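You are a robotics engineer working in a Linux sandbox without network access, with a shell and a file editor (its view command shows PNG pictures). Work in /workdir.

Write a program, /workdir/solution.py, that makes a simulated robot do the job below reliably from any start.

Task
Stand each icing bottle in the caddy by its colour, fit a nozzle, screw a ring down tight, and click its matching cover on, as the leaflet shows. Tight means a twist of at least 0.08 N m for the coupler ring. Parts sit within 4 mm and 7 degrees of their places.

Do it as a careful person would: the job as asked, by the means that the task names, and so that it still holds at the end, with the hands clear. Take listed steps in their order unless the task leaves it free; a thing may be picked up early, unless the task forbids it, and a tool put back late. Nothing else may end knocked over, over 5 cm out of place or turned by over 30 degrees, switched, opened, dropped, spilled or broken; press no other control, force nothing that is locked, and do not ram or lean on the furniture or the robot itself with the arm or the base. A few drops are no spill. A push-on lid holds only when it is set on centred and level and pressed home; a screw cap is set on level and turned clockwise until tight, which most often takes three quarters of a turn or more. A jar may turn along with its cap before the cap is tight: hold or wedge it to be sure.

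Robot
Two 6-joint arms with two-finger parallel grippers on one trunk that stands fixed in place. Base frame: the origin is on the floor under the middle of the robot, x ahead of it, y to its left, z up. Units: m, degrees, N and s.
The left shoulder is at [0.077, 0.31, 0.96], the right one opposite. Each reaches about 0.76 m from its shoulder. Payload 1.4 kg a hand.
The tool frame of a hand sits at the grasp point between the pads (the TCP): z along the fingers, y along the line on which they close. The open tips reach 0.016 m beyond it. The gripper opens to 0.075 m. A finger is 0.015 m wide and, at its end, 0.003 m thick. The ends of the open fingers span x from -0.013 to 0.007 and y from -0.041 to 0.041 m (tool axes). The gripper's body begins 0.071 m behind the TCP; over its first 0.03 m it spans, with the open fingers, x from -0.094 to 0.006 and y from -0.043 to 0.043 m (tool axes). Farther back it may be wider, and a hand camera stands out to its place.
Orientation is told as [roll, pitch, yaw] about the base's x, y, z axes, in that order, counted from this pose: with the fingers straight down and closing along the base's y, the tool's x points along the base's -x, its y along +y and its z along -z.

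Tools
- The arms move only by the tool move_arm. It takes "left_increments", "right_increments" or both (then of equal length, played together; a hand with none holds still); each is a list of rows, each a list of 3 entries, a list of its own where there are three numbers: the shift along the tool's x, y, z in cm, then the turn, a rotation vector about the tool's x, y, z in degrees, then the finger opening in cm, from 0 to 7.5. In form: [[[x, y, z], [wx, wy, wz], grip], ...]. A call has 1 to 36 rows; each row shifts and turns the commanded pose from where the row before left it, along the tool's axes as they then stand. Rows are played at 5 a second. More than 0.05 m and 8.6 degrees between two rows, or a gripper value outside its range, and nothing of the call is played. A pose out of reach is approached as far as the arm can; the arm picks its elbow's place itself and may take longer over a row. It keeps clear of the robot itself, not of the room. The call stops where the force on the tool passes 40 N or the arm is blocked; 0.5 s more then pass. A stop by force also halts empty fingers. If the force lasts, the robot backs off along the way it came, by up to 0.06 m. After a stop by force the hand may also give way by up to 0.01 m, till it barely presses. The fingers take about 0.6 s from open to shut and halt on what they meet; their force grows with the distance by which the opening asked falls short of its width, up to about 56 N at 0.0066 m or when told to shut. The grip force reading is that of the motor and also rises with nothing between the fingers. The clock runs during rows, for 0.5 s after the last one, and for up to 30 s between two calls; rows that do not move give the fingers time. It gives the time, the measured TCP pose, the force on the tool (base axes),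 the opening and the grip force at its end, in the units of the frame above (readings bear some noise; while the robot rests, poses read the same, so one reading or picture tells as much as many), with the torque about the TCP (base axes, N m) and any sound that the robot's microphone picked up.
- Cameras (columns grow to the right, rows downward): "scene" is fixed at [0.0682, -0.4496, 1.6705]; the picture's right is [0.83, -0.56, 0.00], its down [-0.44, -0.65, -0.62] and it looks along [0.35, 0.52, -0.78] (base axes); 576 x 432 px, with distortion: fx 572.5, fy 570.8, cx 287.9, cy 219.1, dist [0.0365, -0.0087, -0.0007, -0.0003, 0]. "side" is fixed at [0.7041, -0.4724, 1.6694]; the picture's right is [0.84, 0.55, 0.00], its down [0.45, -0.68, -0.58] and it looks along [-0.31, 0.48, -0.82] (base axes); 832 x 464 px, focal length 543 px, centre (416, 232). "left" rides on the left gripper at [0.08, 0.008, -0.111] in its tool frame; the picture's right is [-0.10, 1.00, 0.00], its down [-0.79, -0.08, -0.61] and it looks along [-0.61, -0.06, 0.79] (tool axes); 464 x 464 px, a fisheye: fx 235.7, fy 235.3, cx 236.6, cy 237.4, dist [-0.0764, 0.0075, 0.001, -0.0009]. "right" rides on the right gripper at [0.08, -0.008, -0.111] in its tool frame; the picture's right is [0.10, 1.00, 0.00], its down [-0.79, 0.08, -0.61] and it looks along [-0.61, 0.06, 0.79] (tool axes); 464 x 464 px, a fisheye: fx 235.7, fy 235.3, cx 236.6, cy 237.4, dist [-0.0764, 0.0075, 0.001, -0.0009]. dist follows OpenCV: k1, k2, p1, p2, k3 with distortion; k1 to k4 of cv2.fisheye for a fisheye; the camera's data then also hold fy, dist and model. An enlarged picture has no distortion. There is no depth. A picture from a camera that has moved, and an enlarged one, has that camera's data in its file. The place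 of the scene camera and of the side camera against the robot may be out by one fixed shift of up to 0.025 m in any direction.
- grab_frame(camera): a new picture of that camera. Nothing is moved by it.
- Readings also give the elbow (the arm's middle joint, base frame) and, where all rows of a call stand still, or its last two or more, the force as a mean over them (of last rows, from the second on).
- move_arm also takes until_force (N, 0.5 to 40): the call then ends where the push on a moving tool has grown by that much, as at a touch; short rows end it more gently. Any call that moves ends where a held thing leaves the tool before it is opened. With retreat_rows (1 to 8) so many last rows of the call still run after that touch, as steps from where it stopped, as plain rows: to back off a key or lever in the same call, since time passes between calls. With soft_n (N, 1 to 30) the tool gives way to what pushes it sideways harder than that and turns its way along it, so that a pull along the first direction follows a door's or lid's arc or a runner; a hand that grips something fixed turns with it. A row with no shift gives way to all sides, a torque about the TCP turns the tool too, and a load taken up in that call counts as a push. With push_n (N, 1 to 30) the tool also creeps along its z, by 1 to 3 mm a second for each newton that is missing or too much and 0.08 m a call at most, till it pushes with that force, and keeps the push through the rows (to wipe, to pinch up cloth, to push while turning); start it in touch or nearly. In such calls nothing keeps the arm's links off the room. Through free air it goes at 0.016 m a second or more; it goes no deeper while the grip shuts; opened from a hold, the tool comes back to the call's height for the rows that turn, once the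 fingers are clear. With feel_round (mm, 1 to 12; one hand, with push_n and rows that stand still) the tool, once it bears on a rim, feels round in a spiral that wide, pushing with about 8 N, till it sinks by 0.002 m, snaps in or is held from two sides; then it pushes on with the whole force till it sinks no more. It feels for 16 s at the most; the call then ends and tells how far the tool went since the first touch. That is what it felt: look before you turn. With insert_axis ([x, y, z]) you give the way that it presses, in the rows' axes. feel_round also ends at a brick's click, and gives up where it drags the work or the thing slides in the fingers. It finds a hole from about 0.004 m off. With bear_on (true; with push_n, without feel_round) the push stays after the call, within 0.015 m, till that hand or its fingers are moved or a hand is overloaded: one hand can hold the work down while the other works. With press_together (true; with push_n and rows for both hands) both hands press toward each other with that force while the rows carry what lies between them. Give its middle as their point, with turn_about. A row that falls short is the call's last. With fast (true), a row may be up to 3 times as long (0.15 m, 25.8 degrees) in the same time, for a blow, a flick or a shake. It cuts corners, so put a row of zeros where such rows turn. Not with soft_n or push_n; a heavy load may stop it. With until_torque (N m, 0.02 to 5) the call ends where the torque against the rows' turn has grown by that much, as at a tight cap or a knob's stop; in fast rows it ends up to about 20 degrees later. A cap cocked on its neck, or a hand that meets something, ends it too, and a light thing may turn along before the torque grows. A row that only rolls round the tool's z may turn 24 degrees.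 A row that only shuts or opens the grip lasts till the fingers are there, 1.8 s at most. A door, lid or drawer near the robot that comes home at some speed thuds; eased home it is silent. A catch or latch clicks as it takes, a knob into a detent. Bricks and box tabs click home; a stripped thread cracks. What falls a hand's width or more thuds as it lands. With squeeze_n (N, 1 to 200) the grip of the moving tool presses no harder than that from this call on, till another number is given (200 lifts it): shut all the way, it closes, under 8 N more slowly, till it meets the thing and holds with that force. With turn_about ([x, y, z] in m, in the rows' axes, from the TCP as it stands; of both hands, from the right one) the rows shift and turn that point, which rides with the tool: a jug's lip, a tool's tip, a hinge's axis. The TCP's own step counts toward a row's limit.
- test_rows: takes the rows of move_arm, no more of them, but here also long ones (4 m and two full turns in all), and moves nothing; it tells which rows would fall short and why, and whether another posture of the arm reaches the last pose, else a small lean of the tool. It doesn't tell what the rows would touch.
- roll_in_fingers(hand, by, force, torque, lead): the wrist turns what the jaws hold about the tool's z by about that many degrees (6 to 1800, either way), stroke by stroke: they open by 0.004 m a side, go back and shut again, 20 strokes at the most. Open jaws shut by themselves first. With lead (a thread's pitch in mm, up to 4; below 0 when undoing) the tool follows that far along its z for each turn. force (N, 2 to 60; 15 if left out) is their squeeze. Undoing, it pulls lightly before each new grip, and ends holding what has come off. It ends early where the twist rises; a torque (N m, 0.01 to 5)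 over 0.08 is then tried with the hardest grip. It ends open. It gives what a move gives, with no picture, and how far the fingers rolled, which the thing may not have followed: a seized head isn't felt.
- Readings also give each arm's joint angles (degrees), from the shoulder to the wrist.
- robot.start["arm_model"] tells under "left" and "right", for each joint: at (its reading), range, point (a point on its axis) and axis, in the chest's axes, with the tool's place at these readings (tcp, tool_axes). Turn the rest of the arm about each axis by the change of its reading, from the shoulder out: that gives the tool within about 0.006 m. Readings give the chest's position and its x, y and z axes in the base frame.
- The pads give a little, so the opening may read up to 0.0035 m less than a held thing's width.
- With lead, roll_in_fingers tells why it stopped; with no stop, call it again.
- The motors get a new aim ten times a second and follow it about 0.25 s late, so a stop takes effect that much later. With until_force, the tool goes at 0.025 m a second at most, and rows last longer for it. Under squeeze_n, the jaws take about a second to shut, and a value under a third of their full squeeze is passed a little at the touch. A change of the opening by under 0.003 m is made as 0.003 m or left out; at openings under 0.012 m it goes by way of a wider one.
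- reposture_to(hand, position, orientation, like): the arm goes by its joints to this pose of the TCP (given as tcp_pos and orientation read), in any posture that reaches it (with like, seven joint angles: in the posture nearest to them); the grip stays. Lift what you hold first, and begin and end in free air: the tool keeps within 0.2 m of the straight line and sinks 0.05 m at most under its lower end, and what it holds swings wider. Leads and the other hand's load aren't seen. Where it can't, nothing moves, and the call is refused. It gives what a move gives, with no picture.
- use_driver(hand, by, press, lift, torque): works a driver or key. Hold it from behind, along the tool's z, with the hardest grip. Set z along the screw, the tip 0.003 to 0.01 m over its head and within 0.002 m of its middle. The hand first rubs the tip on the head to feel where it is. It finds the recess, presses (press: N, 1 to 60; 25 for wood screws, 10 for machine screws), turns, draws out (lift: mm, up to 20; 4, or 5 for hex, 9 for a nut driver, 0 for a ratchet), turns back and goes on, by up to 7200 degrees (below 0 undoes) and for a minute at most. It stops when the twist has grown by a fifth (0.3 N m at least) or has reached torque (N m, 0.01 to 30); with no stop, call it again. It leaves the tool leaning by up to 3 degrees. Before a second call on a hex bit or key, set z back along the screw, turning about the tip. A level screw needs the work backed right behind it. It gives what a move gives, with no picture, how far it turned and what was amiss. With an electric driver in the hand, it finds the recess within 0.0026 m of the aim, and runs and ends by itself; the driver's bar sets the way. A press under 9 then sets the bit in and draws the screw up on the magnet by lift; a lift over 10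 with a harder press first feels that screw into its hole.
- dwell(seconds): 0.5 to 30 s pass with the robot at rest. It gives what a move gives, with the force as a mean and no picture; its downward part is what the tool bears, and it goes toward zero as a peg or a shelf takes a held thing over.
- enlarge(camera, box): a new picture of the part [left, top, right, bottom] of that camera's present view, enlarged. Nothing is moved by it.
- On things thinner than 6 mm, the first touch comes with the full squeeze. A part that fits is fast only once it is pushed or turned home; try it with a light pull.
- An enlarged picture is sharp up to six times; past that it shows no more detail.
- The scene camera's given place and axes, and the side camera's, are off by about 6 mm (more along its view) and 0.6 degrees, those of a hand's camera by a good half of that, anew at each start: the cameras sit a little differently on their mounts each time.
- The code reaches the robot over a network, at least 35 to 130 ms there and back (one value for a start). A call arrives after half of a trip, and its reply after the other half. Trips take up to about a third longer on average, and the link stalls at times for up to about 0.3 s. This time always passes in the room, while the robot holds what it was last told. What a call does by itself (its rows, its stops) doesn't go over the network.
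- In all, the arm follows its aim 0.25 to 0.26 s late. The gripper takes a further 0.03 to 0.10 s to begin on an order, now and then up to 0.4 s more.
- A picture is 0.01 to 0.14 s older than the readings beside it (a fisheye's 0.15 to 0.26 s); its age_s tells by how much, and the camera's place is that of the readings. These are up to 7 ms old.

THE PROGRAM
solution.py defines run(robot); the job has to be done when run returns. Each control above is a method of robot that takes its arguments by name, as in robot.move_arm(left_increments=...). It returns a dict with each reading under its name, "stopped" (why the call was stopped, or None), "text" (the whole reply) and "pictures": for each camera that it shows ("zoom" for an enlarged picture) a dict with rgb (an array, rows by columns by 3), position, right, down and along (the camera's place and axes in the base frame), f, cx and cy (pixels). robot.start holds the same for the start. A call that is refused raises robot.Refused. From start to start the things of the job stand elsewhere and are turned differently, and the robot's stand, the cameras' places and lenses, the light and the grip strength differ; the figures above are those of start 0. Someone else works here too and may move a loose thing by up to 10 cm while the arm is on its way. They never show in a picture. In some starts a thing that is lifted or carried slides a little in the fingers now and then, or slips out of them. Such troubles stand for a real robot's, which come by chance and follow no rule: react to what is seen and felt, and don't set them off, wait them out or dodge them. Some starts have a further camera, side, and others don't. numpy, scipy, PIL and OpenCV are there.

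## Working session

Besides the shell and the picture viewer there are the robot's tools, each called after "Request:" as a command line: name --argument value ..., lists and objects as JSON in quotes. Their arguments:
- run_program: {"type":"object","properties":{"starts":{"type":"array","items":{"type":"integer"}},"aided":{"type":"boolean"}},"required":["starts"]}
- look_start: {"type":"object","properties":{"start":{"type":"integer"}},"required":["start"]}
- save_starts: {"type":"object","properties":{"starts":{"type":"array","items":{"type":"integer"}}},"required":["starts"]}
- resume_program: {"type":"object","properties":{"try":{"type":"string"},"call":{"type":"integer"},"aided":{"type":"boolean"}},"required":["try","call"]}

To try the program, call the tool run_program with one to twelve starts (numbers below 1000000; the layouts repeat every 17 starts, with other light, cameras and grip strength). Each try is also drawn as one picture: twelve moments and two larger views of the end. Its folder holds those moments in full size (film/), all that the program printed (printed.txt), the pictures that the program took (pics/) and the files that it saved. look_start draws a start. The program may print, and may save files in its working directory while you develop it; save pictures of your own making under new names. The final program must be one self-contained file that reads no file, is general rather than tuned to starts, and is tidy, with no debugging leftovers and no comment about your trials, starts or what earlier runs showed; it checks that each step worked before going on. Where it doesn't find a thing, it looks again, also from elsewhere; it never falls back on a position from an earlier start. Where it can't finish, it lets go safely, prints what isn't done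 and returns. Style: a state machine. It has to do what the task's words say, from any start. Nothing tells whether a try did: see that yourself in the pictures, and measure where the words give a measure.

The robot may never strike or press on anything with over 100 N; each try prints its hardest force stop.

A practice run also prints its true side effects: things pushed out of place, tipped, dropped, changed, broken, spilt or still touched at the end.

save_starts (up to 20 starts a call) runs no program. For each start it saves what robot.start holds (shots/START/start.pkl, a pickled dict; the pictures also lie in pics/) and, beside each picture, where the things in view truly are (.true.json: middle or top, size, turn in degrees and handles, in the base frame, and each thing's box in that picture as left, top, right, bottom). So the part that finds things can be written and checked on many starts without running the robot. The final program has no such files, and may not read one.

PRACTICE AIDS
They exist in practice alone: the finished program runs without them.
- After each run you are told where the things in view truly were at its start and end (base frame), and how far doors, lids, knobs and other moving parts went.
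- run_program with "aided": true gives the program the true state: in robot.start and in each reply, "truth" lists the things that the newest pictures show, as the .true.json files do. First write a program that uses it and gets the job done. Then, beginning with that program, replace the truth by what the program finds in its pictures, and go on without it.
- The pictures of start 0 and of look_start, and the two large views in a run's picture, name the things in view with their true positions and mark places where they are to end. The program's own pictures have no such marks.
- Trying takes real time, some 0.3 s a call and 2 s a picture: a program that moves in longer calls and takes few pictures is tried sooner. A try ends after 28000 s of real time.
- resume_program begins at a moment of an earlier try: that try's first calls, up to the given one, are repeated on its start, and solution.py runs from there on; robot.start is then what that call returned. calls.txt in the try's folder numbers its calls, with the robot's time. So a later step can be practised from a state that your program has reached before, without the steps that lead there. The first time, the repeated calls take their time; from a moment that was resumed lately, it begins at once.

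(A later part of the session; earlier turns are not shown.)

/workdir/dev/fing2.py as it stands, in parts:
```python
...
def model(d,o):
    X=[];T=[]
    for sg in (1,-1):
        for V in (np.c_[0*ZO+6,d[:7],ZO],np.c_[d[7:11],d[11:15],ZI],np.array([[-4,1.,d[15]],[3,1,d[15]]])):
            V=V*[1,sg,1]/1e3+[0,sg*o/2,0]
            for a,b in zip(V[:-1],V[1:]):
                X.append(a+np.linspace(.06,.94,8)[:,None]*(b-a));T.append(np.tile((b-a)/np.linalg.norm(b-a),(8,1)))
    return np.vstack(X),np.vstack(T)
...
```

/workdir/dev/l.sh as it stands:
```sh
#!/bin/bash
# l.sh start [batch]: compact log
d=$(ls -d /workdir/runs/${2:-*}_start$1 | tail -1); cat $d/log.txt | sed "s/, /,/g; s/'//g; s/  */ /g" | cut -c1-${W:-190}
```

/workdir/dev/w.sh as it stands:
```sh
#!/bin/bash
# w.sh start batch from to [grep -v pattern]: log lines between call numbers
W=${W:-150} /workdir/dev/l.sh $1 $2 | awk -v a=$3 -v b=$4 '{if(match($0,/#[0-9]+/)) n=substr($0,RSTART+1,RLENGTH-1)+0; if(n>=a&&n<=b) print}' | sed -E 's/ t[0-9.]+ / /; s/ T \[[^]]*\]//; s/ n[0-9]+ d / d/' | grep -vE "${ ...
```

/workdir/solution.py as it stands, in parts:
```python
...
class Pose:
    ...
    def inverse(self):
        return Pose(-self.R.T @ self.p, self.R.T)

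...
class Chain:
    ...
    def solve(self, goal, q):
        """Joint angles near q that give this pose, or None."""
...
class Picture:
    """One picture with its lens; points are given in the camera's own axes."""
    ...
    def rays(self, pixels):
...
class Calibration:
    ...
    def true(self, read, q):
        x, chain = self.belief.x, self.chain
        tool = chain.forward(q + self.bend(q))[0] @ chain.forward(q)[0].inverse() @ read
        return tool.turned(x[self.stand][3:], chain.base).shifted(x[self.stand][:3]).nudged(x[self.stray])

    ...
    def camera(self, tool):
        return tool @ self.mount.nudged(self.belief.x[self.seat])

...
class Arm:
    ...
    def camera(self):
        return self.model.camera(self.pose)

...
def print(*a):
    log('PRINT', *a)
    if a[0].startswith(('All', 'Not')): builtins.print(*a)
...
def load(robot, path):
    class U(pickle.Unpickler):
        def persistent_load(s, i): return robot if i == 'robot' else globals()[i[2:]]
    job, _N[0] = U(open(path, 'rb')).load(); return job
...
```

View /workdir/view/m.png

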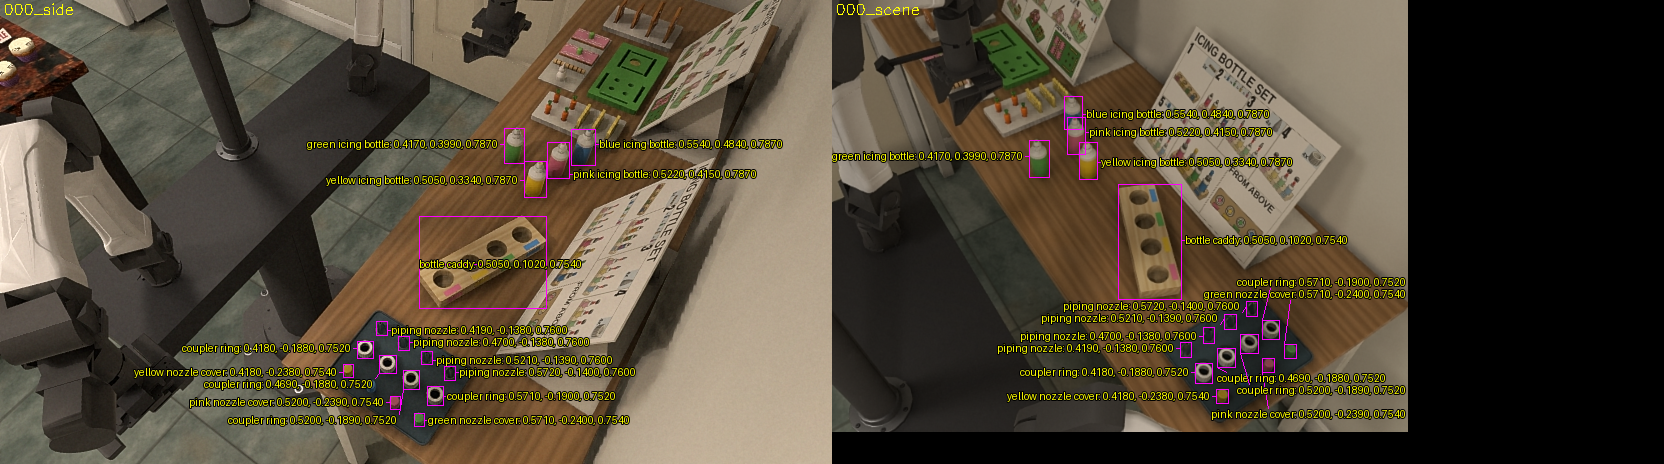

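```bash
cd /workdir && cat dev/rp.py | head -50; ls runs/026_start120/ck | tail -5; cat > /tmp/plate.py <<'E'
import os; os.environ['LOGTO']='/dev/null'
import sys, json; sys.path.insert(0,'/workdir')
import solution as S, numpy as np, cv2
import __main__
for k,v in vars(S).items():
    if not k.startswith('__') and k!='print': setattr(__main__,k,v)
d='runs/026_start120/'
job=S.load(None,d+'ck/0348_recover.ck')
arm=job.world.left
def cam(f):
    j=json.load(open(d+'pics/'+f+'.json')); j['rgb']=cv2.imread(d+'pics/'+f+'.png')[...,::-1]
    pic=S.Picture(j); read=pic.given@arm.model.mount.inverse()
    q=arm.chain.solve(read,arm.q)
    return pic, arm.model.camera(arm.model.true(read,q))
import glob
fs=sorted(glob.glob(d+'pics/*.png'))[-3:]
print(fs)
pts={0:[(139,353),(300,301),(400,262)],1:[(0,370),(463,221)],2:[(0,304),(463,180)]}
for i,f in enumerate(fs):
    pic,c=cam(os.path.basename(f)[:-4])
    for u in pts[i]:
        r=c.R@pic.rays(463-np.array(u,float))
        print(i,u,c.p.round(3),[ (z,(c.p+r*(z-c.p[2])/r[2])[:2].round(3).tolist()) for z in (.80,.82,.84,.86,.88)])
E
python3 /tmp/plate.py
```

```text
# offline vision replay: for n,job,arm,pic in replay(run, ck_number, upto)
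import sys,os,glob,json,pickle,re,subprocess,importlib.util,numpy as np,cv2
os.environ['LOGTO']=os.environ.get('LOGTO','/tmp/rp.log');os.environ['CK']='0'
src=''.join(open(f).read() for f in sorted(glob.glob('/workdir/src/*.py'))+['/workdir/dev/debug.py'])
open('/tmp/sol_dev.py','w').write(src);sys.path.insert(0,'/tmp');import sol_dev as S
_M={}
def pic_data(run,n):
    if run not in _M:
        a=sorted(int(x[:4]) for x in os.listdir(run+'/dbg'));b=sorted((x for x in os.listdir(run+'/pics') if x.endswith('.json') and 'true' not in x and not x.startswith('000')),key=lambda x:int(x.split('_')[0]))
        _M[run]=dict(zip(a,b))
    if n not in _M[run]: return None
    f=[run+'/pics/'+_M[run][n]]
    d=json.load(open(f[0]));d['rgb']=cv2.imread(f[0][:-4]+'png')[...,::-1].copy();return d
_C={}
def replay(run,n0,upto,state=None):
    run=glob.glob(f'/workdir/runs/{run}')[0]
    if run not in _C:
        op={int(m[1]):float(m[2])/1e3 for m in re.finditer(r'^#(\d+) .* o ([\d.]+) ',open(run+'/log.txt').read(),re.M)}
        _C[run]=({r[0]:r for r in pickle.load(open(run+'/rec.pkl','rb'))},op)
    rec,op=_C[run]
    job=S.load(object(),glob.glob(f'{run}/ck/{n0:04d}_{state or "*"}.ck')[0]);w=job.world
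    for n in range(n0+1,upto+1):
        if n in rec:
            r=rec[n];a=getattr(w,r[1]);a.model.moved(r[2]-a.q);a.q=r[2];a.read=S.Pose(r[5],r[6]);w.link.state[r[1]+'_opening']=op.get(n,a.opening)
            continue
        d=pic_data(run,n)
        if d is None: continue
        p=S.Picture(d);a=min(w.arms,key=lambda a:np.linalg.norm(a.camera.p-p.given.p));a.read=p.given@a.model.mount.inverse()
        p.n=n;p.draw=(255*(p.rgb[...,::-1]/255.)**.7).astype(np.uint8).copy()
        yield n,job,a,p
def cks(run,state):
    return [int(os.path.basename(f)[:4]) for f in sorted(glob.glob(f'/workdir/runs/{run}/ck/*_{state}.ck'))]
0314_recover.ck
0316_choose.ck
0331_recover.ck
0333_choose.ck
0348_recover.ck
['runs/026_start120/pics/376_left.png', 'runs/026_start120/pics/379_zoom.png', 'runs/026_start120/pics/388_zoom.png']
0 (139, 353) [0.128 0.372 1.031] [(0.8, [0.169, 0.452]), (0.82, [0.166, 0.445]), (0.84, [0.162, 0.438]), (0.86, [0.159, 0.431]), (0.88, [0.155, 0.424])]
0 (300, 301) [0.128 0.372 1.031] [(0.8, [0.178, 0.275]), (0.82, [0.174, 0.283]), (0.84, [0.17, 0.292]), (0.86, [0.165, 0.3]), (0.88, [0.161, 0.308])]
0 (400, 262) [0.128 0.372 1.031] [(0.8, [0.163, 0.103]), (0.82, [0.16, 0.126]), (0.84, [0.157, 0.149]), (0.86, [0.154, 0.173]), (0.88, [0.151, 0.196])]
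1 (0, 370) [0.128 0.371 0.972] [(0.8, [0.176, 0.416]), (0.82, [0.171, 0.411]), (0.84, [0.165, 0.405]), (0.86, [0.16, 0.4]), (0.88, [0.154, 0.395])]
1 (463, 221) [0.128 0.371 0.972] [(0.8, [0.177, 0.291]), (0.82, [0.171, 0.3]), (0.84, [0.166, 0.31]), (0.86, [0.16, 0.319]), (0.88, [0.154, 0.328])]
2 (0, 304) [0.127 0.372 0.917] [(0.8, [0.192, 0.414]), (0.82, [0.181, 0.407]), (0.84, [0.169, 0.399]), (0.86, [0.158, 0.392]), (0.88, [0.147, 0.385])]
2 (463, 180) [0.127 0.372 0.917] [(0.8, [0.191, 0.283]), (0.82, [0.18, 0.298]), (0.84, [0.169, 0.314]), (0.86, [0.158, 0.329]), (0.88, [0.147, 0.344])]
```

```bash
cd /workdir && bash dev/w.sh 123 026 340 446 | head -150
```

```text
#340 r n1 [370.8,-210.7,757.7] F [-4.7,-1.3,2.0] o 32.1 0.0 lag [-0.3,-0.4,0.2]
#341 r n1 [373.1,-209.7,755.8] F [-1.9,-1.4,2.3] o 32.1 0.0 lag [1.2,0.4,0.7]
#342 r n1 [373.2,-210.1,754.9] F [-0.9,-0.4,1.5] o 32.1 0.1 lag [1.3,0.1,-0.2]
#343 r n1 [372.6,-209.8,754.4] F [1.8,-1.1,1.6] o 32.1 0.1 lag [0.7,0.4,-0.7]
#344 r n2 {squeeze_n: 22} [373.3,-210.0,754.1] F [-0.9,-0.8,-0.7] o 16.1 17.6 lag [1.1,-0.0,-0.7]
#345 r n4 [374.4,-209.5,774.8] F [0.7,-0.7,-2.8] o 16.1 18.2 lag [1.1,0.5,-1.2]
 seer#347 nozzle* q0.88 sh0.67 d[-0.7,-0.2,0.6] 2.3 own [2.6,0.0,20.7] lean 2.3 ERR[0,-3,2] 
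 seel#348 nozzle* q0.51/0.57/0.64 sh0.36 d[-0.8,0.9,0.9] 0.3 own [3.0,-0.1,20.9] lean 2.0 ERR[0,-3,2] 
 seel#348 nozzle q0.77/0.77 sh1.00 d[0.1,-0.2,-0.0] 0.7 own [321.0,-208.2,744.7] lean 0.4 ERR[0,-2,1] 
 seel#348 ring q0.94 sh1.00 d[0.9,-1.3,-0.8] 0.1 own [471.9,-264.0,743.8] lean 0.2 ERR[0,-4,0] 
 seel#348 ring q0.79/0.81 sh0.38 d[1.1,-2.2,-1.3] 0.2 own [421.0,-262.1,743.9] lean 0.2 ERR[0,-3,0] 
 seel#348 ring q0.95 sh0.91 d[0.9,-3.1,-1.8] 0.1 own [319.0,-258.1,744.1] lean 0.1 ERR[0,-2,0] 
 seel#348 ring q0.93 sh0.83 d[1.3,-3.3,-1.9] 0.1 own [369.9,-260.1,744.0] lean 0.2 ERR[0,-3,0] 
 seel#348 yellow cover q0.72/0.79 sh0.92 d[-1.0,3.4,1.7] 0.1 own [317.0,-308.1,744.1] lean 0.1 ERR[-1,-2,0] 
 seel#348 green cover q0.94 sh0.28 d[1.7,-3.2,-1.7] 0.2 own [469.8,-314.0,743.8] lean 0.2 ERR[-1,-4,0] 
 seel#348 blue cover q0.68/0.68 sh0.98 d[0.2,-0.7,-0.3] 0.4 own [367.9,-310.2,743.9] lean 0.2 
== carry real518 (nozzle,green) nozzle 
#349 l n10 [247.9,461.4,958.6] F [-3.1,-3.8,-3.0] o 14.4 0.0 lag [-2.4,1.1,-1.3]
#350 r n15 [521.0,-44.5,909.8] F [-7.6,-4.5,-1.4] o 16.1 17.3 lag [0.0,-0.0,-2.1]
 seer#352 nozzle* q0.49/0.56/0.54 sh0.71 d[-1.8,-1.5,1.5] 1.1 own [3.3,-0.0,21.1] lean 4.0 ERR[1,-4,1] 
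 seer#352 caddy q0.92 sh0.69 d[-2.2,0.1,-1.5] 0.6 own [514.6,-12.7,739.7] lean 0.4 ERR[2,-5,0] 
 seer#352 pink bottle q0.84/0.84 sh0.46 d[0.1,0.3,-0.5] 0.2 own [-98.2,-0.8,8.7] lean 0.2 ERR[3,-4,0] 
 seer#352 yellow bottle q0.92 sh0.49 d[-0.0,-0.0,-0.2] 0.4 own [-33.6,0.9,8.9] lean 0.3 ERR[2,-4,1] 
 seer#352 green bottle q0.93 sh0.70 d[1.0,0.8,-2.0] 0.3 own [33.1,0.6,8.9] lean 0.7 ERR[1,-4,1] 
 seer#352 blue bottle q0.75/0.74 sh0.70 d[1.1,0.4,-2.4] 0.4 own [99.4,0.7,8.9] lean 0.7 ERR[1,-4,1] 
#353 l n7 [250.8,315.1,941.0] F [1.2,-0.1,1.7] o 14.4 0.0 lag [0.8,0.4,1.0]
== lower real533 (nozzle,green) nozzle (right,tilt,15.0,yaw,29.0,1.66) 
#354 r n5 [517.0,-44.8,864.0] F [12.0,7.6,0.8] o 16.1 17.4 lag [-3.3,-0.5,-2.2]
 seer#356 nozzle* q0.74/0.74/0.78 sh0.66 d[0.1,0.2,0.6] 1.4 own [2.9,0.0,20.6] lean 0.6 ERR[2,-3,1] 
 seer#356 caddy q0.91 sh0.34 d[2.1,2.2,1.1] 0.2 own [514.9,-12.1,739.7] lean 0.3 ERR[2,-4,0] 
 seer#356 pink bottle q0.95 sh0.23 d[-0.3,-0.9,0.8] 0.3 own [-98.1,-0.8,8.7] lean 0.1 ERR[3,-3,0] 
 seer#356 yellow bottle q0.87/0.86 sh0.54 d[-0.1,0.0,0.2] 0.3 own [-33.6,0.8,8.9] lean 0.3 ERR[2,-3,1] 
 seer#356 green bottle q0.89 sh0.61 d[0.5,0.4,-0.6] 0.8 own [33.1,0.7,8.9] lean 0.7 ERR[2,-4,1] 
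 seer#356 blue bottle q0.84/0.85 sh0.64 d[0.5,0.0,-0.3] 0.6 own [99.6,0.9,8.9] lean 0.6 ERR[2,-4,1] 
 seer#356 nozzle q0.66/0.64 sh1.00 d[-3.5,-4.8,3.3] 1.4 own [0.7,-0.5,83.7] lean 0.2 ERR[2,-4,0] 
 seel#357 caddy q0.82/0.82 sh0.50 d[-1.9,2.7,2.0] 0.3 own [515.0,-11.9,739.6] lean 0.3 ERR[2,-4,0] 
 seel#357 yellow bottle q0.78/0.90 sh0.49 d[0.8,-1.1,-0.7] 0.1 own [-32.9,0.4,8.6] lean 0.4 ERR[2,-4,0] 
 seel#357 green bottle q0.80/0.81 sh0.65 d[6.8,-7.6,-4.8] 0.3 own [33.1,0.6,8.9] lean 0.7 ERR[2,-4,1] 
 seel#357 blue bottle q0.70/0.72 sh0.64 d[2.2,-2.5,-1.3] 0.2 own [99.7,0.9,9.0] lean 0.5 ERR[2,-4,1] 
 seel#357 nozzle* q0.59/0.56/0.64 sh0.50 d[-8.2,10.2,3.7] 0.3 own [2.2,0.0,21.5] lean 0.3 ERR[4,-3,4] 
 seel#357 nozzle q0.52/0.59 sh0.78 d[-4.9,5.3,2.5] 1.3 own [0.5,-0.3,83.5] lean 0.9 ERR[2,-3,0] 
 seel#357 ring q0.87/0.87 sh0.60 d[1.6,-2.8,-1.2] 0.3 own [472.1,-264.0,743.8] lean 0.2 ERR[0,-4,0] 
#358 r n1 [518.3,-44.0,863.7] F [9.3,5.1,-0.7] o 16.1 17.6 lag [-1.4,0.2,0.1]
#359 r n1 [521.0,-42.6,863.6] F [-6.9,-3.5,-0.1] o 16.1 17.8 lag [1.1,1.6,3.2]
#360 r n1 [519.3,-44.3,857.0] F [-7.7,-4.9,-0.8] o 16.1 17.6 lag [-0.4,-0.1,-0.5]
 seer#362 nozzle* q0.75/0.74/0.82 sh0.65 d[-0.8,-0.5,1.0] 0.4 own [2.1,0.0,21.4] lean 0.2 ERR[2,-5,0] 
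 seer#362 caddy q0.93 sh0.33 d[1.6,-0.6,1.3] 0.9 own [515.1,-12.0,739.6] lean 0.3 ERR[2,-4,0] 
 seer#362 yellow bottle q0.88/0.87 sh0.55 d[0.0,0.6,-0.1] 0.7 own [-32.7,0.4,9.0] lean 1.0 ERR[2,-4,1] 
 seer#362 green bottle q0.93 sh0.55 d[0.4,0.4,-0.6] 0.6 own [33.1,0.6,8.9] lean 0.7 ERR[2,-4,1] 
 seer#362 blue bottle q0.91 sh0.33 d[0.3,0.0,-0.1] 0.5 own [99.6,0.9,9.0] lean 0.5 ERR[2,-4,1] 
 seer#362 nozzle q0.62/0.67 sh0.88 d[-2.2,-4.4,3.2] 1.7 own [0.4,-0.2,83.4] lean 0.3 ERR[3,-4,0] 
 seel#363 caddy q0.80/0.81 sh0.51 d[-2.0,2.0,1.6] 0.4 own [515.1,-12.1,739.6] lean 0.4 ERR[2,-4,0] 
 seel#363 yellow bottle q0.82/0.84 sh0.53 d[-0.5,0.4,0.4] 0.7 own [-33.2,0.3,8.8] lean 0.6 ERR[2,-4,0] 
 seel#363 green bottle q0.84/0.83 sh0.63 d[5.9,-6.4,-4.1] 0.1 own [33.1,0.6,8.9] lean 0.7 ERR[2,-4,1] 
 seel#363 blue bottle q0.73/0.74 sh0.65 d[2.0,-2.5,-1.5] 0.3 own [99.7,0.9,9.0] lean 0.5 ERR[2,-4,1] 
 seel#363 nozzle* q0.60/0.63/0.60 sh0.48 d[-7.8,8.0,3.7] 0.1 own [2.0,0.0,21.6] lean 0.5 ERR[2,-4,1] 
 seel#363 nozzle q0.44/0.57 sh0.79 d[-6.2,5.3,3.1] 0.4 own [0.3,-0.1,83.4] lean 1.4 ERR[2,-3,0] 
 seel#363 ring q0.91 sh0.50 d[-0.7,1.3,0.7] 0.2 own [472.2,-264.0,743.8] lean 0.2 ERR[0,-4,0] 
#364 r n1 [519.7,-45.1,853.3] F [-1.9,0.3,-0.9] o 16.1 17.6 lag [-0.0,-0.8,-1.3]
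#365 r n1 [520.9,-43.8,851.6] F [7.6,5.1,0.3] o 16.1 17.4 lag [1.1,0.6,-0.0]
#366 r n1 [520.6,-45.0,848.4] F [4.5,3.3,-0.8] o 16.1 17.4 lag [0.8,-0.5,-0.3]
#367 r n1 [520.2,-45.1,844.5] F [10.4,6.3,-0.3] o 16.1 17.4 lag [0.4,-0.6,-1.2]
#368 r n1 [519.9,-44.9,841.6] F [7.0,4.7,2.5] o 16.1 16.8 lag [0.2,-0.5,-1.0]
== release real564 (nozzle,green) nozzle 
#369 r n2 [519.5,-45.2,840.3] F [8.7,6.1,-0.2] o 32.1 0.2 lag [-0.2,-0.8,-2.3]
#370 r n6 [512.0,-48.4,884.4] F [-2.9,-2.3,-2.1] o 32.1 0.1 lag [0.2,0.6,1.8]
== inspect real567 (nozzle,green) nozzle 
 seer#372 yellow bottle q0.77 sh0.28 d[-1.2,0.6,-1.1] 0.3 own [-33.3,0.3,8.8] lean 0.6 ERR[2,-3,0] 
 seer#372 green bottle q0.95 sh0.56 d[-0.3,0.2,-0.0] 0.3 own [32.9,0.4,8.9] lean 0.6 ERR[1,-4,1] 
 seer#372 blue bottle q0.96 sh0.24 d[0.0,-0.1,-0.3] 0.3 own [99.7,0.9,9.0] lean 0.5 ERR[1,-4,1] 
 seer#372 nozzle q0.71/0.71 sh1.00 d[-3.2,-2.3,3.0] 1.3 own [0.5,-0.4,83.5] lean 0.6 ERR[0,-4,0] 
 seer#372 nozzle q0.64 sh0.25 d[-4.8,-7.0,7.4] 1.3 own [0.1,-0.3,83.3] lean 0.4 ERR[1,-3,0] 
 seel#373 caddy q0.80/0.83 sh0.54 d[-1.1,1.8,1.8] 0.3 own [514.2,-12.0,739.6] lean 0.3 ERR[1,-4,0] 
 seel#373 yellow bottle q0.81/0.82 sh0.54 d[2.0,-1.8,-1.3] 0.4 own [-33.3,0.3,8.8] lean 0.5 ERR[1,-4,0] 
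 seel#373 green bottle q0.90 sh0.54 d[6.9,-7.5,-4.8] 0.2 own [33.0,0.3,8.9] lean 0.6 ERR[1,-4,1] 
 seel#373 blue bottle q0.71/0.72 sh0.65 d[3.3,-4.1,-2.3] 0.4 own [99.7,0.9,9.0] lean 0.4 ERR[1,-3,1] 
 seel#373 nozzle q0.62/0.61 sh0.75 d[-3.5,4.7,1.6] 0.3 own [0.2,0.2,82.9] lean 0.5 ERR[1,-4,-1] 
 seel#373 nozzle q0.53/0.60 sh0.82 d[-6.1,5.3,3.2] 0.4 own [0.1,-0.2,83.2] lean 0.5 ERR[1,-3,0] 
== choose real571 (nozzle,green) nozzle 
== fetch real571 (nozzle,blue) nozzle (left,tilt,37.0,yaw,-62.8,2.13) 
#374 r n23 [250.6,-462.4,959.1] F [2.6,-0.5,2.5] o 32.1 0.1 lag [0.2,-2.8,-1.0]
#375 l n22 [307.2,-185.8,910.9] F [-0.3,2.6,-0.2] o 32.4 0.2 lag [-2.4,-0.1,-1.1]
 seel#377 nozzle q0.65/0.64 sh1.00 d[-0.5,0.9,-0.5] 0.3 own [321.1,-208.1,744.7] lean 0.4 ERR[0,-2,1] 
 seel#377 ring q0.92 sh1.00 d[1.7,-1.4,-1.2] 0.1 own [472.1,-264.0,743.8] lean 0.2 ERR[0,-4,0] 
 seel#377 ring q0.92 sh1.00 d[0.1,-0.2,-0.2] 0.1 own [421.1,-262.0,743.9] lean 0.2 ERR[0,-3,0] 
 seel#377 ring q0.90 sh1.00 d[0.2,-0.6,-0.7] 0.2 own [319.1,-258.1,744.0] lean 0.1 ERR[0,-2,0] 
 seel#377 ring q0.93 sh1.00 d[0.4,-0.7,-0.6] 0.1 own [370.1,-260.1,744.0] lean 0.2 ERR[0,-3,0] 
 seel#377 pink cover q0.81/0.84 sh0.88 d[-1.9,2.7,2.2] 0.3 own [419.2,-312.1,743.8] lean 0.3 ERR[-1,-3,0] 
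 seel#377 yellow cover q0.82/0.82 sh1.00 d[-1.1,3.8,3.3] 0.2 own [317.1,-308.1,744.1] lean 0.1 ERR[-1,-2,0] 
 seel#377 green cover q0.94 sh0.46 d[-1.3,1.5,1.2] 0.1 own [470.0,-314.0,743.8] lean 0.2 ERR[-1,-4,0] 
 seel#377 blue cover q0.77/0.86 sh1.00 d[-1.2,2.6,2.0] 0.5 own [368.1,-310.2,743.9] lean 0.2 
#378 r n5 [248.7,-458.7,939.5] F [-3.0,2.4,-1.3] o 14.2 0.1 lag [-1.3,1.3,-0.5]
#379 l n8 [311.2,-186.4,790.7] F [-0.5,-0.2,2.6] o 32.4 0.0 lag [1.8,-0.5,1.5]
 seel#381 nozzle q0.83/0.80 sh1.00 d[1.4,-0.2,-1.1] 1.4 own [321.1,-208.1,744.7] lean 0.4 ERR[0,-2,1] 
 seel#381 ring q0.97 sh0.70 d[0.0,-0.2,0.1] 0.3 own [319.1,-258.1,744.0] lean 0.1 ERR[0,-2,0] 
 seel#381 ring q0.98 sh0.66 d[0.2,-0.0,-0.1] 0.3 own [370.1,-260.1,744.0] lean 0.2 ERR[0,-3,0] 
 seel#381 yellow cover q1.00 sh0.26 d[-0.9,3.3,1.1] 0.2 own [317.1,-308.1,744.1] lean 0.1 ERR[-1,-2,0] 
 seel#381 blue cover q0.72/0.72 sh1.00 d[1.4,-3.2,-1.2] 1.0 own [368.1,-310.2,743.8] lean 0.3 
 seer#382 nozzle q0.77/0.77 sh1.00 d[1.9,0.9,-1.0] 1.3 own [321.1,-208.1,744.7] lean 0.4 ERR[0,-2,1] 
 seer#382 ring q0.97 sh1.00 d[1.3,1.8,-2.1] 0.4 own [319.1,-258.1,744.1] lean 0.1 ERR[0,-2,0] 
 seer#382 ring q0.98 sh0.45 d[2.4,2.9,-3.4] 0.2 own [370.1,-260.1,744.0] lean 0.2 ERR[0,-3,0] 
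#383 l n2 [311.1,-188.4,783.6] F [-2.4,5.6,1.4] o 32.4 0.1 lag [-0.4,1.3,-0.3]
#384 l n2 [312.3,-194.0,776.9] F [-3.9,7.2,1.4] o 32.4 0.2 lag [-1.2,-0.4,-1.2]
#385 l n2 [315.4,-198.7,772.3] F [-3.3,5.6,1.7] o 32.4 0.1 lag [-0.2,-1.1,0.1]
#386 l n2 [318.0,-202.7,766.7] F [-3.1,6.8,0.8] o 32.4 0.1 lag [0.4,-1.2,0.3]
#387 l n2 [319.6,-204.6,760.1] F [-3.5,5.3,2.4] o 32.4 0.1 lag [-0.1,0.8,-0.5]
 seel#389 nozzle q0.73/0.80 sh1.00 d[1.4,-2.1,-0.6] 0.8 own [321.1,-208.2,744.7] lean 0.4 ERR[0,-2,1] 
 seel#389 ring q0.98 sh0.36 d[0.2,-1.4,-0.2] 0.5 own [319.1,-258.1,744.1] lean 0.1 ERR[0,-2,0] 
 seel#389 ring q0.98 sh0.39 d[0.3,-0.5,-0.1] 0.1 own [370.1,-260.1,744.0] lean 0.2 ERR[0,-3,0] 
 seel#389 blue cover q0.51/0.57 sh0.54 d[2.9,-6.2,-1.3] 0.2 own [368.1,-310.2,743.8] lean 0.3 
 seer#390 nozzle q0.60/0.62 sh0.82 d[0.2,0.4,-0.4] 0.7 own [321.1,-208.1,744.7] lean 0.4 ERR[0,-2,1] 
 seer#390 ring q0.99 sh1.00 d[1.2,1.8,-2.2] 0.3 own [319.1,-258.1,744.1] lean 0.1 ERR[0,-2,0] 
 seer#390 ring q1.00 sh0.51 d[2.2,2.5,-3.2] 0.1 own [370.1,-260.1,744.0] lean 0.2 ERR[0,-3,0] 
 seer#390 yellow cover q0.73 sh0.24 d[0.1,0.2,-0.4] 0.2 own [317.1,-308.1,744.1] lean 0.1 ERR[-1,-2,0] 
#391 l n1 [321.1,-207.4,758.6] F [-3.4,6.2,2.3] o 32.4 0.2 lag [0.7,-0.7,-0.0]
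#392 l n1 [322.4,-209.2,756.7] F [-3.4,6.1,2.3] o 32.4 0.1 lag [1.3,-1.1,0.0]
#393 l n1 [321.5,-208.5,755.8] F [2.2,-3.4,-0.2] o 32.4 0.0 lag [0.5,-0.4,-0.9]
#394 l n2 {squeeze_n: 22} [321.5,-207.1,755.2] F [0.5,-0.3,0.3] o 16.4 17.8 lag [0.2,1.1,-1.0]
#395 l n4 [320.8,-206.2,775.3] F [0.4,-1.4,-2.1] o 16.4 17.5 lag [-0.7,0.8,-1.9]
 seel#397 nozzle* q0.73/0.74/0.59 sh0.67 d[-0.5,1.5,1.1] 1.1 own [4.1,0.1,20.5] lean 0.8 ERR[-1,-1,1] 
 seel#397 ring q0.97 sh0.52 d[-0.5,-1.7,0.7] 0.4 own [319.0,-258.1,744.1] lean 0.1 ERR[0,-2,0] 
 seel#397 ring q0.94 sh0.29 d[0.7,-1.2,-0.4] 1.1 own [370.0,-260.0,744.0] lean 0.2 ERR[0,-3,0] 
 seel#397 pink cover q0.73 sh0.29 d[0.5,-0.9,-0.3] 0.2 own [419.2,-312.1,743.8] lean 0.3 ERR[-1,-3,0] 
 seel#397 yellow cover q0.84/0.85 sh0.50 d[0.2,-1.0,-0.5] 0.1 own [317.1,-308.1,744.1] lean 0.1 ERR[-1,-2,0] 
 seer#398 nozzle* q0.68/0.63/0.64 sh0.53 d[-1.9,-6.8,5.3] 0.4 own [3.7,0.1,21.0] lean 0.9 ERR[0,-1,0] 
 seer#398 ring q0.98 sh1.00 d[0.4,2.2,-2.6] 0.2 own [319.0,-258.1,744.1] lean 0.1 ERR[0,-2,0] 
 seer#398 ring q0.95 sh0.31 d[0.8,1.2,-1.4] 0.4 own [370.1,-260.0,744.0] lean 0.2 ERR[0,-3,0] 
== carry real603 (nozzle,blue) nozzle 
#399 r n4 [250.8,-456.9,960.4] F [-2.1,0.6,-2.3] o 14.2 0.0 lag [0.6,3.1,0.4]
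#400 l n15 [521.8,-109.3,911.1] F [9.0,-8.7,0.7] o 16.4 16.5 lag [0.8,0.9,-1.3]
 seel#402 nozzle* q0.44/0.45/0.49 sh0.64 d[-1.6,1.6,0.4] 0.1 own [3.1,0.2,21.7] lean 4.2 ERR[0,-4,1] 
 seel#402 caddy q0.90 sh0.32 d[0.5,-1.2,0.5] 0.2 own [514.5,-12.3,739.6] lean 0.3 ERR[2,-4,0] 
 seel#402 green bottle q0.94 sh0.52 d[-0.3,0.4,0.8] 0.5 own [32.9,0.4,8.9] lean 0.7 ERR[1,-4,1] 
 seel#402 blue bottle q0.77/0.76 sh0.67 d[-0.3,0.2,0.5] 0.1 own [99.8,0.9,9.0] lean 0.4 ERR[1,-4,1] 
 seel#402 nozzle q0.56/0.55 sh0.96 d[-1.7,0.3,0.6] 0.4 own [0.2,-0.3,83.8] lean 0.5 ERR[1,-4,0] 
#403 r n2 [250.1,-458.6,941.4] F [2.4,-1.6,1.5] o 14.2 0.1 lag [0.2,1.5,1.5]
== lower real616 (nozzle,blue) nozzle (left,tilt,36.0,yaw,-41.6,2.0) 
#404 l n5 [520.8,-113.1,868.8] F [-6.2,6.4,-0.3] o 16.4 17.2 lag [-0.6,-2.4,1.8]
 seel#406 nozzle* q0.64/0.64/0.64 sh0.63 d[-1.9,1.9,0.8] 0.3 own [3.0,0.2,21.7] lean 0.2 ERR[0,-4,0] 
 seel#406 blue bottle q0.77/0.77 sh0.65 d[-1.9,0.7,0.2] 0.9 own [99.8,0.9,9.0] lean 0.4 ERR[1,-4,1] 
 seel#406 nozzle q0.75/0.79 sh0.87 d[0.2,-0.2,-0.6] 1.6 own [0.3,-0.1,83.8] lean 0.3 ERR[1,-4,0] 
 seer#407 caddy q0.75/0.76 sh0.61 d[-0.4,-2.9,1.5] 0.6 own [514.3,-12.4,739.6] lean 0.3 ERR[1,-4,0] 
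 seer#407 pink bottle q0.71 sh0.29 d[1.6,2.8,-1.2] 0.7 own [-98.1,-0.8,8.8] lean 0.1 ERR[3,-4,0] 
 seer#407 yellow bottle q0.94 sh0.53 d[-2.9,-3.6,2.0] 0.2 own [-33.4,0.3,8.9] lean 0.5 ERR[2,-4,0] 
 seer#407 green bottle q0.80/0.81 sh0.53 d[-3.5,-4.4,2.6] 0.2 own [33.0,0.6,8.9] lean 0.5 ERR[1,-4,1] 
 seer#407 blue bottle q0.78/0.77 sh0.65 d[4.2,4.2,-2.9] 0.1 own [99.8,0.9,9.0] lean 0.4 ERR[1,-4,1] 
 seer#407 nozzle q0.55/0.55 sh0.97 d[4.8,5.7,-2.9] 0.9 own [0.2,-0.1,83.7] lean 0.2 ERR[1,-4,0] 
 seer#407 nozzle* q0.34/0.52/0.36 sh0.39 d[-7.2,-7.9,3.4] 0.4 own [1.7,0.3,22.5] lean 3.9 ERR[2,-5,4] 
 seer#407 nozzle q0.57/0.62 sh0.92 d[-3.2,-4.4,1.7] 0.4 own [0.1,-0.2,83.2] lean 0.5 ERR[1,-4,0] 
#408 l n1 [521.1,-111.7,866.5] F [0.9,-1.0,-2.6] o 16.4 17.2 lag [1.0,-1.5,2.7]
```

```bash
cd /workdir && bash dev/w.sh 122 026 372 392 | head -70
```

```text
 seer#372 nozzle* q0.84/0.84/0.84 sh0.71 d[-1.3,-0.3,1.0] 2.4 own [3.4,0.2,21.5] lean 2.2 ERR[0,1,1] 
 seel#373 nozzle* q0.51/0.56/0.57 sh0.41 d[3.9,-5.2,-3.3] 0.2 own [3.5,0.2,21.4] lean 2.2 ERR[0,1,1] 
 seel#373 nozzle q0.71/0.71 sh1.00 d[-0.4,0.9,0.5] 0.7 own [371.2,-164.3,744.8] lean 0.3 ERR[-1,2,1] 
 seel#373 ring q0.89 sh1.00 d[0.7,-0.9,-0.7] 0.2 own [466.1,-226.8,743.8] lean 0.2 ERR[-1,1,0] 
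 seel#373 ring q0.83/0.79 sh0.40 d[1.4,-1.8,-1.2] 0.2 own [516.8,-233.2,743.7] lean 0.1 ERR[-1,2,0] 
 seel#373 ring q0.88 sh0.99 d[1.5,-2.5,-1.6] 0.1 own [415.5,-220.3,744.0] lean 0.2 ERR[0,2,0] 
 seel#373 ring q0.94 sh1.00 d[0.9,-1.9,-1.3] 0.3 own [364.9,-214.0,744.2] lean 0.1 ERR[-1,1,0] 
 seel#373 pink cover q0.70/0.68 sh1.00 d[-2.1,3.4,2.1] 0.2 own [459.9,-276.6,743.7] lean 0.3 ERR[-1,1,0] 
 seel#373 green cover q0.74/0.78 sh1.00 d[1.1,-1.6,-1.0] 0.4 own [510.4,-282.9,743.6] lean 0.1 ERR[-1,1,0] 
 seel#373 blue cover q0.77/0.75 sh1.00 d[-0.5,1.0,0.6] 0.5 own [409.0,-270.0,744.1] lean 0.3 
== carry real530 (nozzle,blue) nozzle 
#374 l n10 [248.7,461.7,960.2] F [-2.9,-2.7,-2.6] o 14.5 0.0 lag [-1.4,1.6,-0.3]
#375 r n13 [509.6,-31.2,914.3] F [-5.6,-3.5,-1.8] o 16.4 17.8 lag [-1.0,-1.9,2.4]
 seer#377 nozzle* q0.47/0.47/0.52 sh0.71 d[-0.4,-0.4,0.3] 0.1 own [3.6,0.2,21.3] lean 4.9 ERR[0,2,0] 
 seer#377 caddy q0.87/0.87 sh0.66 d[0.3,-0.7,-0.2] 0.5 own [481.2,64.0,739.7] lean 0.5 ERR[-1,1,0] 
 seer#377 pink bottle q0.88 sh0.38 d[0.4,1.7,-1.3] 0.1 own [-99.7,1.2,9.0] lean 0.3 ERR[-1,2,0] 
 seer#377 yellow bottle q0.91 sh0.47 d[-0.5,-1.4,1.6] 0.1 own [-34.0,0.6,8.8] lean 0.4 ERR[-1,1,0] 
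 seer#377 green bottle q0.78/0.78 sh0.69 d[0.2,0.4,-0.4] 0.3 own [32.1,0.4,8.8] lean 0.4 ERR[-1,1,1] 
 seer#377 blue bottle q0.84/0.84 sh0.70 d[0.7,0.6,-1.4] 0.4 own [98.0,1.0,8.5] lean 0.5 ERR[-1,2,1] 
#378 l n7 [249.2,327.5,940.2] F [2.7,-0.3,0.7] o 14.5 0.0 lag [-0.8,-2.2,0.2]
== lower real543 (nozzle,blue) nozzle (right,tilt,14.7,yaw,31.0,1.82) 
#379 r n5 [511.2,-27.8,867.4] F [-7.9,-5.5,-1.4] o 16.3 19.7 lag [0.9,1.5,0.8]
 seer#381 nozzle* q0.73/0.71/0.72 sh0.68 d[-0.3,-0.2,0.3] 0.4 own [3.5,0.2,21.3] lean 0.6 ERR[-1,4,1] 
 seer#381 caddy q0.90 sh0.39 d[-0.4,1.8,-0.2] 0.6 own [481.2,64.2,739.7] lean 0.5 ERR[-1,1,0] 
 seer#381 yellow bottle q0.82 sh0.22 d[0.4,2.0,-1.7] 0.4 own [-34.1,0.6,8.8] lean 0.4 ERR[-1,1,0] 
 seer#381 green bottle q0.82/0.82 sh0.67 d[0.5,1.5,-1.5] 0.8 own [32.1,0.4,8.8] lean 0.4 ERR[-1,2,1] 
 seer#381 blue bottle q0.90 sh0.65 d[0.6,1.0,-1.1] 0.7 own [97.9,1.0,8.6] lean 0.5 ERR[-1,2,1] 
 seel#382 caddy q0.83 sh0.32 d[-1.3,-0.1,0.6] 0.4 own [481.2,64.3,739.7] lean 0.5 ERR[-1,1,0] 
 seel#382 green bottle q0.65/0.70 sh0.58 d[0.8,-1.0,-0.6] 0.2 own [32.1,0.4,8.8] lean 0.4 ERR[-1,2,1] 
 seel#382 blue bottle q0.91 sh0.55 d[1.9,-2.1,-1.3] 0.4 own [97.9,1.0,8.6] lean 0.5 ERR[-1,2,1] 
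 seel#382 nozzle* q0.48/0.53/0.54 sh0.50 d[-19.9,20.0,9.8] 0.3 own [3.7,0.1,21.1] lean 0.5 ERR[0,2,1] 
 seel#382 nozzle q0.65/0.66 sh0.57 d[-7.1,4.9,3.3] 0.5 own [-0.6,-0.1,83.7] lean 0.1 ERR[-1,2,0] 
 seel#382 ring q0.79/0.82 sh0.98 d[0.4,0.5,0.0] 0.3 own [466.2,-226.8,743.8] lean 0.2 ERR[-1,1,0] 
 seel#382 ring q0.81/0.80 sh1.00 d[1.9,-3.1,-1.7] 0.4 own [516.9,-233.3,743.7] lean 0.1 ERR[-1,2,0] 
 seel#382 green cover q0.68/0.70 sh0.98 d[4.0,-7.1,-3.3] 0.1 own [510.5,-282.9,743.6] lean 0.1 ERR[-1,1,0] 
#383 r n1 [509.3,-28.9,861.7] F [9.4,5.4,1.2] o 16.3 19.9 lag [-1.0,0.1,-1.8]
#384 r n1 [510.5,-28.4,862.1] F [-2.8,-1.2,0.2] o 16.3 20.2 lag [0.2,0.6,1.6]
#385 r n1 [508.8,-29.8,854.7] F [10.3,5.8,0.5] o 16.3 20.3 lag [-1.4,-0.7,-2.8]
 seer#387 nozzle* q0.70/0.71/0.80 sh0.69 d[0.1,0.1,-0.1] 0.3 own [3.7,0.1,21.0] lean 0.9 ERR[0,2,2] 
 seer#387 caddy q0.87 sh0.30 d[0.8,-0.0,1.0] 0.5 own [481.2,64.2,739.7] lean 0.5 ERR[-1,1,0] 
 seer#387 green bottle q0.80/0.82 sh0.66 d[0.3,0.5,-0.4] 0.7 own [32.1,0.4,8.8] lean 0.3 ERR[-1,1,1] 
 seer#387 blue bottle q0.96 sh0.55 d[0.2,-0.0,0.1] 0.7 own [98.1,1.0,8.6] lean 0.5 ERR[-1,2,1] 
 seel#388 caddy q0.80/0.82 sh0.36 d[-0.6,0.5,0.4] 0.3 own [481.2,64.2,739.7] lean 0.5 ERR[-1,1,0] 
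 seel#388 green bottle q0.66/0.64 sh0.58 d[1.2,-1.3,-0.9] 0.2 own [32.1,0.4,8.8] lean 0.3 ERR[-1,1,1] 
 seel#388 blue bottle q0.89 sh0.43 d[2.7,-2.9,-2.0] 0.2 own [98.1,1.0,8.6] lean 0.4 ERR[-1,2,1] 
 seel#388 nozzle* q0.44/0.62/0.42 sh0.41 d[12.5,-13.6,-6.4] 0.2 own [1.7,0.1,18.4] lean 6.5 ERR[-1,1,5] 
 seel#388 nozzle q0.64/0.64 sh0.58 d[-3.2,2.5,1.9] 0.4 own [-0.6,-0.0,83.6] lean 0.1 ERR[-1,2,0] 
 seel#388 ring q0.87/0.87 sh0.89 d[-0.1,0.7,0.4] 0.3 own [466.2,-226.8,743.8] lean 0.2 ERR[-1,1,0] 
 seel#388 ring q0.83/0.81 sh1.00 d[1.0,-1.5,-0.9] 0.5 own [516.9,-233.2,743.7] lean 0.1 ERR[-1,2,0] 
 seel#388 green cover q0.81/0.79 sh0.80 d[3.3,-5.8,-2.7] 0.3 own [510.5,-282.9,743.6] lean 0.1 ERR[-1,1,0] 
PRINT lower: a pose is out of the right arms reach
== recover real557 (nozzle,blue) nozzle 
#389 r n1 [509.3,-29.1,856.0] F [-7.9,-4.7,-1.0] o 16.3 20.0 lag [1.0,0.5,1.3]
== carry real559 (nozzle,blue) nozzle 
== carry real559 (nozzle,blue) nozzle (SPOT,[400.0,-80.0,740.0])
#390 l n6 [250.5,460.6,960.7] F [-3.3,-3.8,-1.6] o 14.5 0.0 lag [0.5,0.7,0.8]
#391 r n8 [402.5,-78.6,910.7] F [5.5,3.0,1.1] o 16.3 19.7 lag [0.3,-0.4,-1.6]
```

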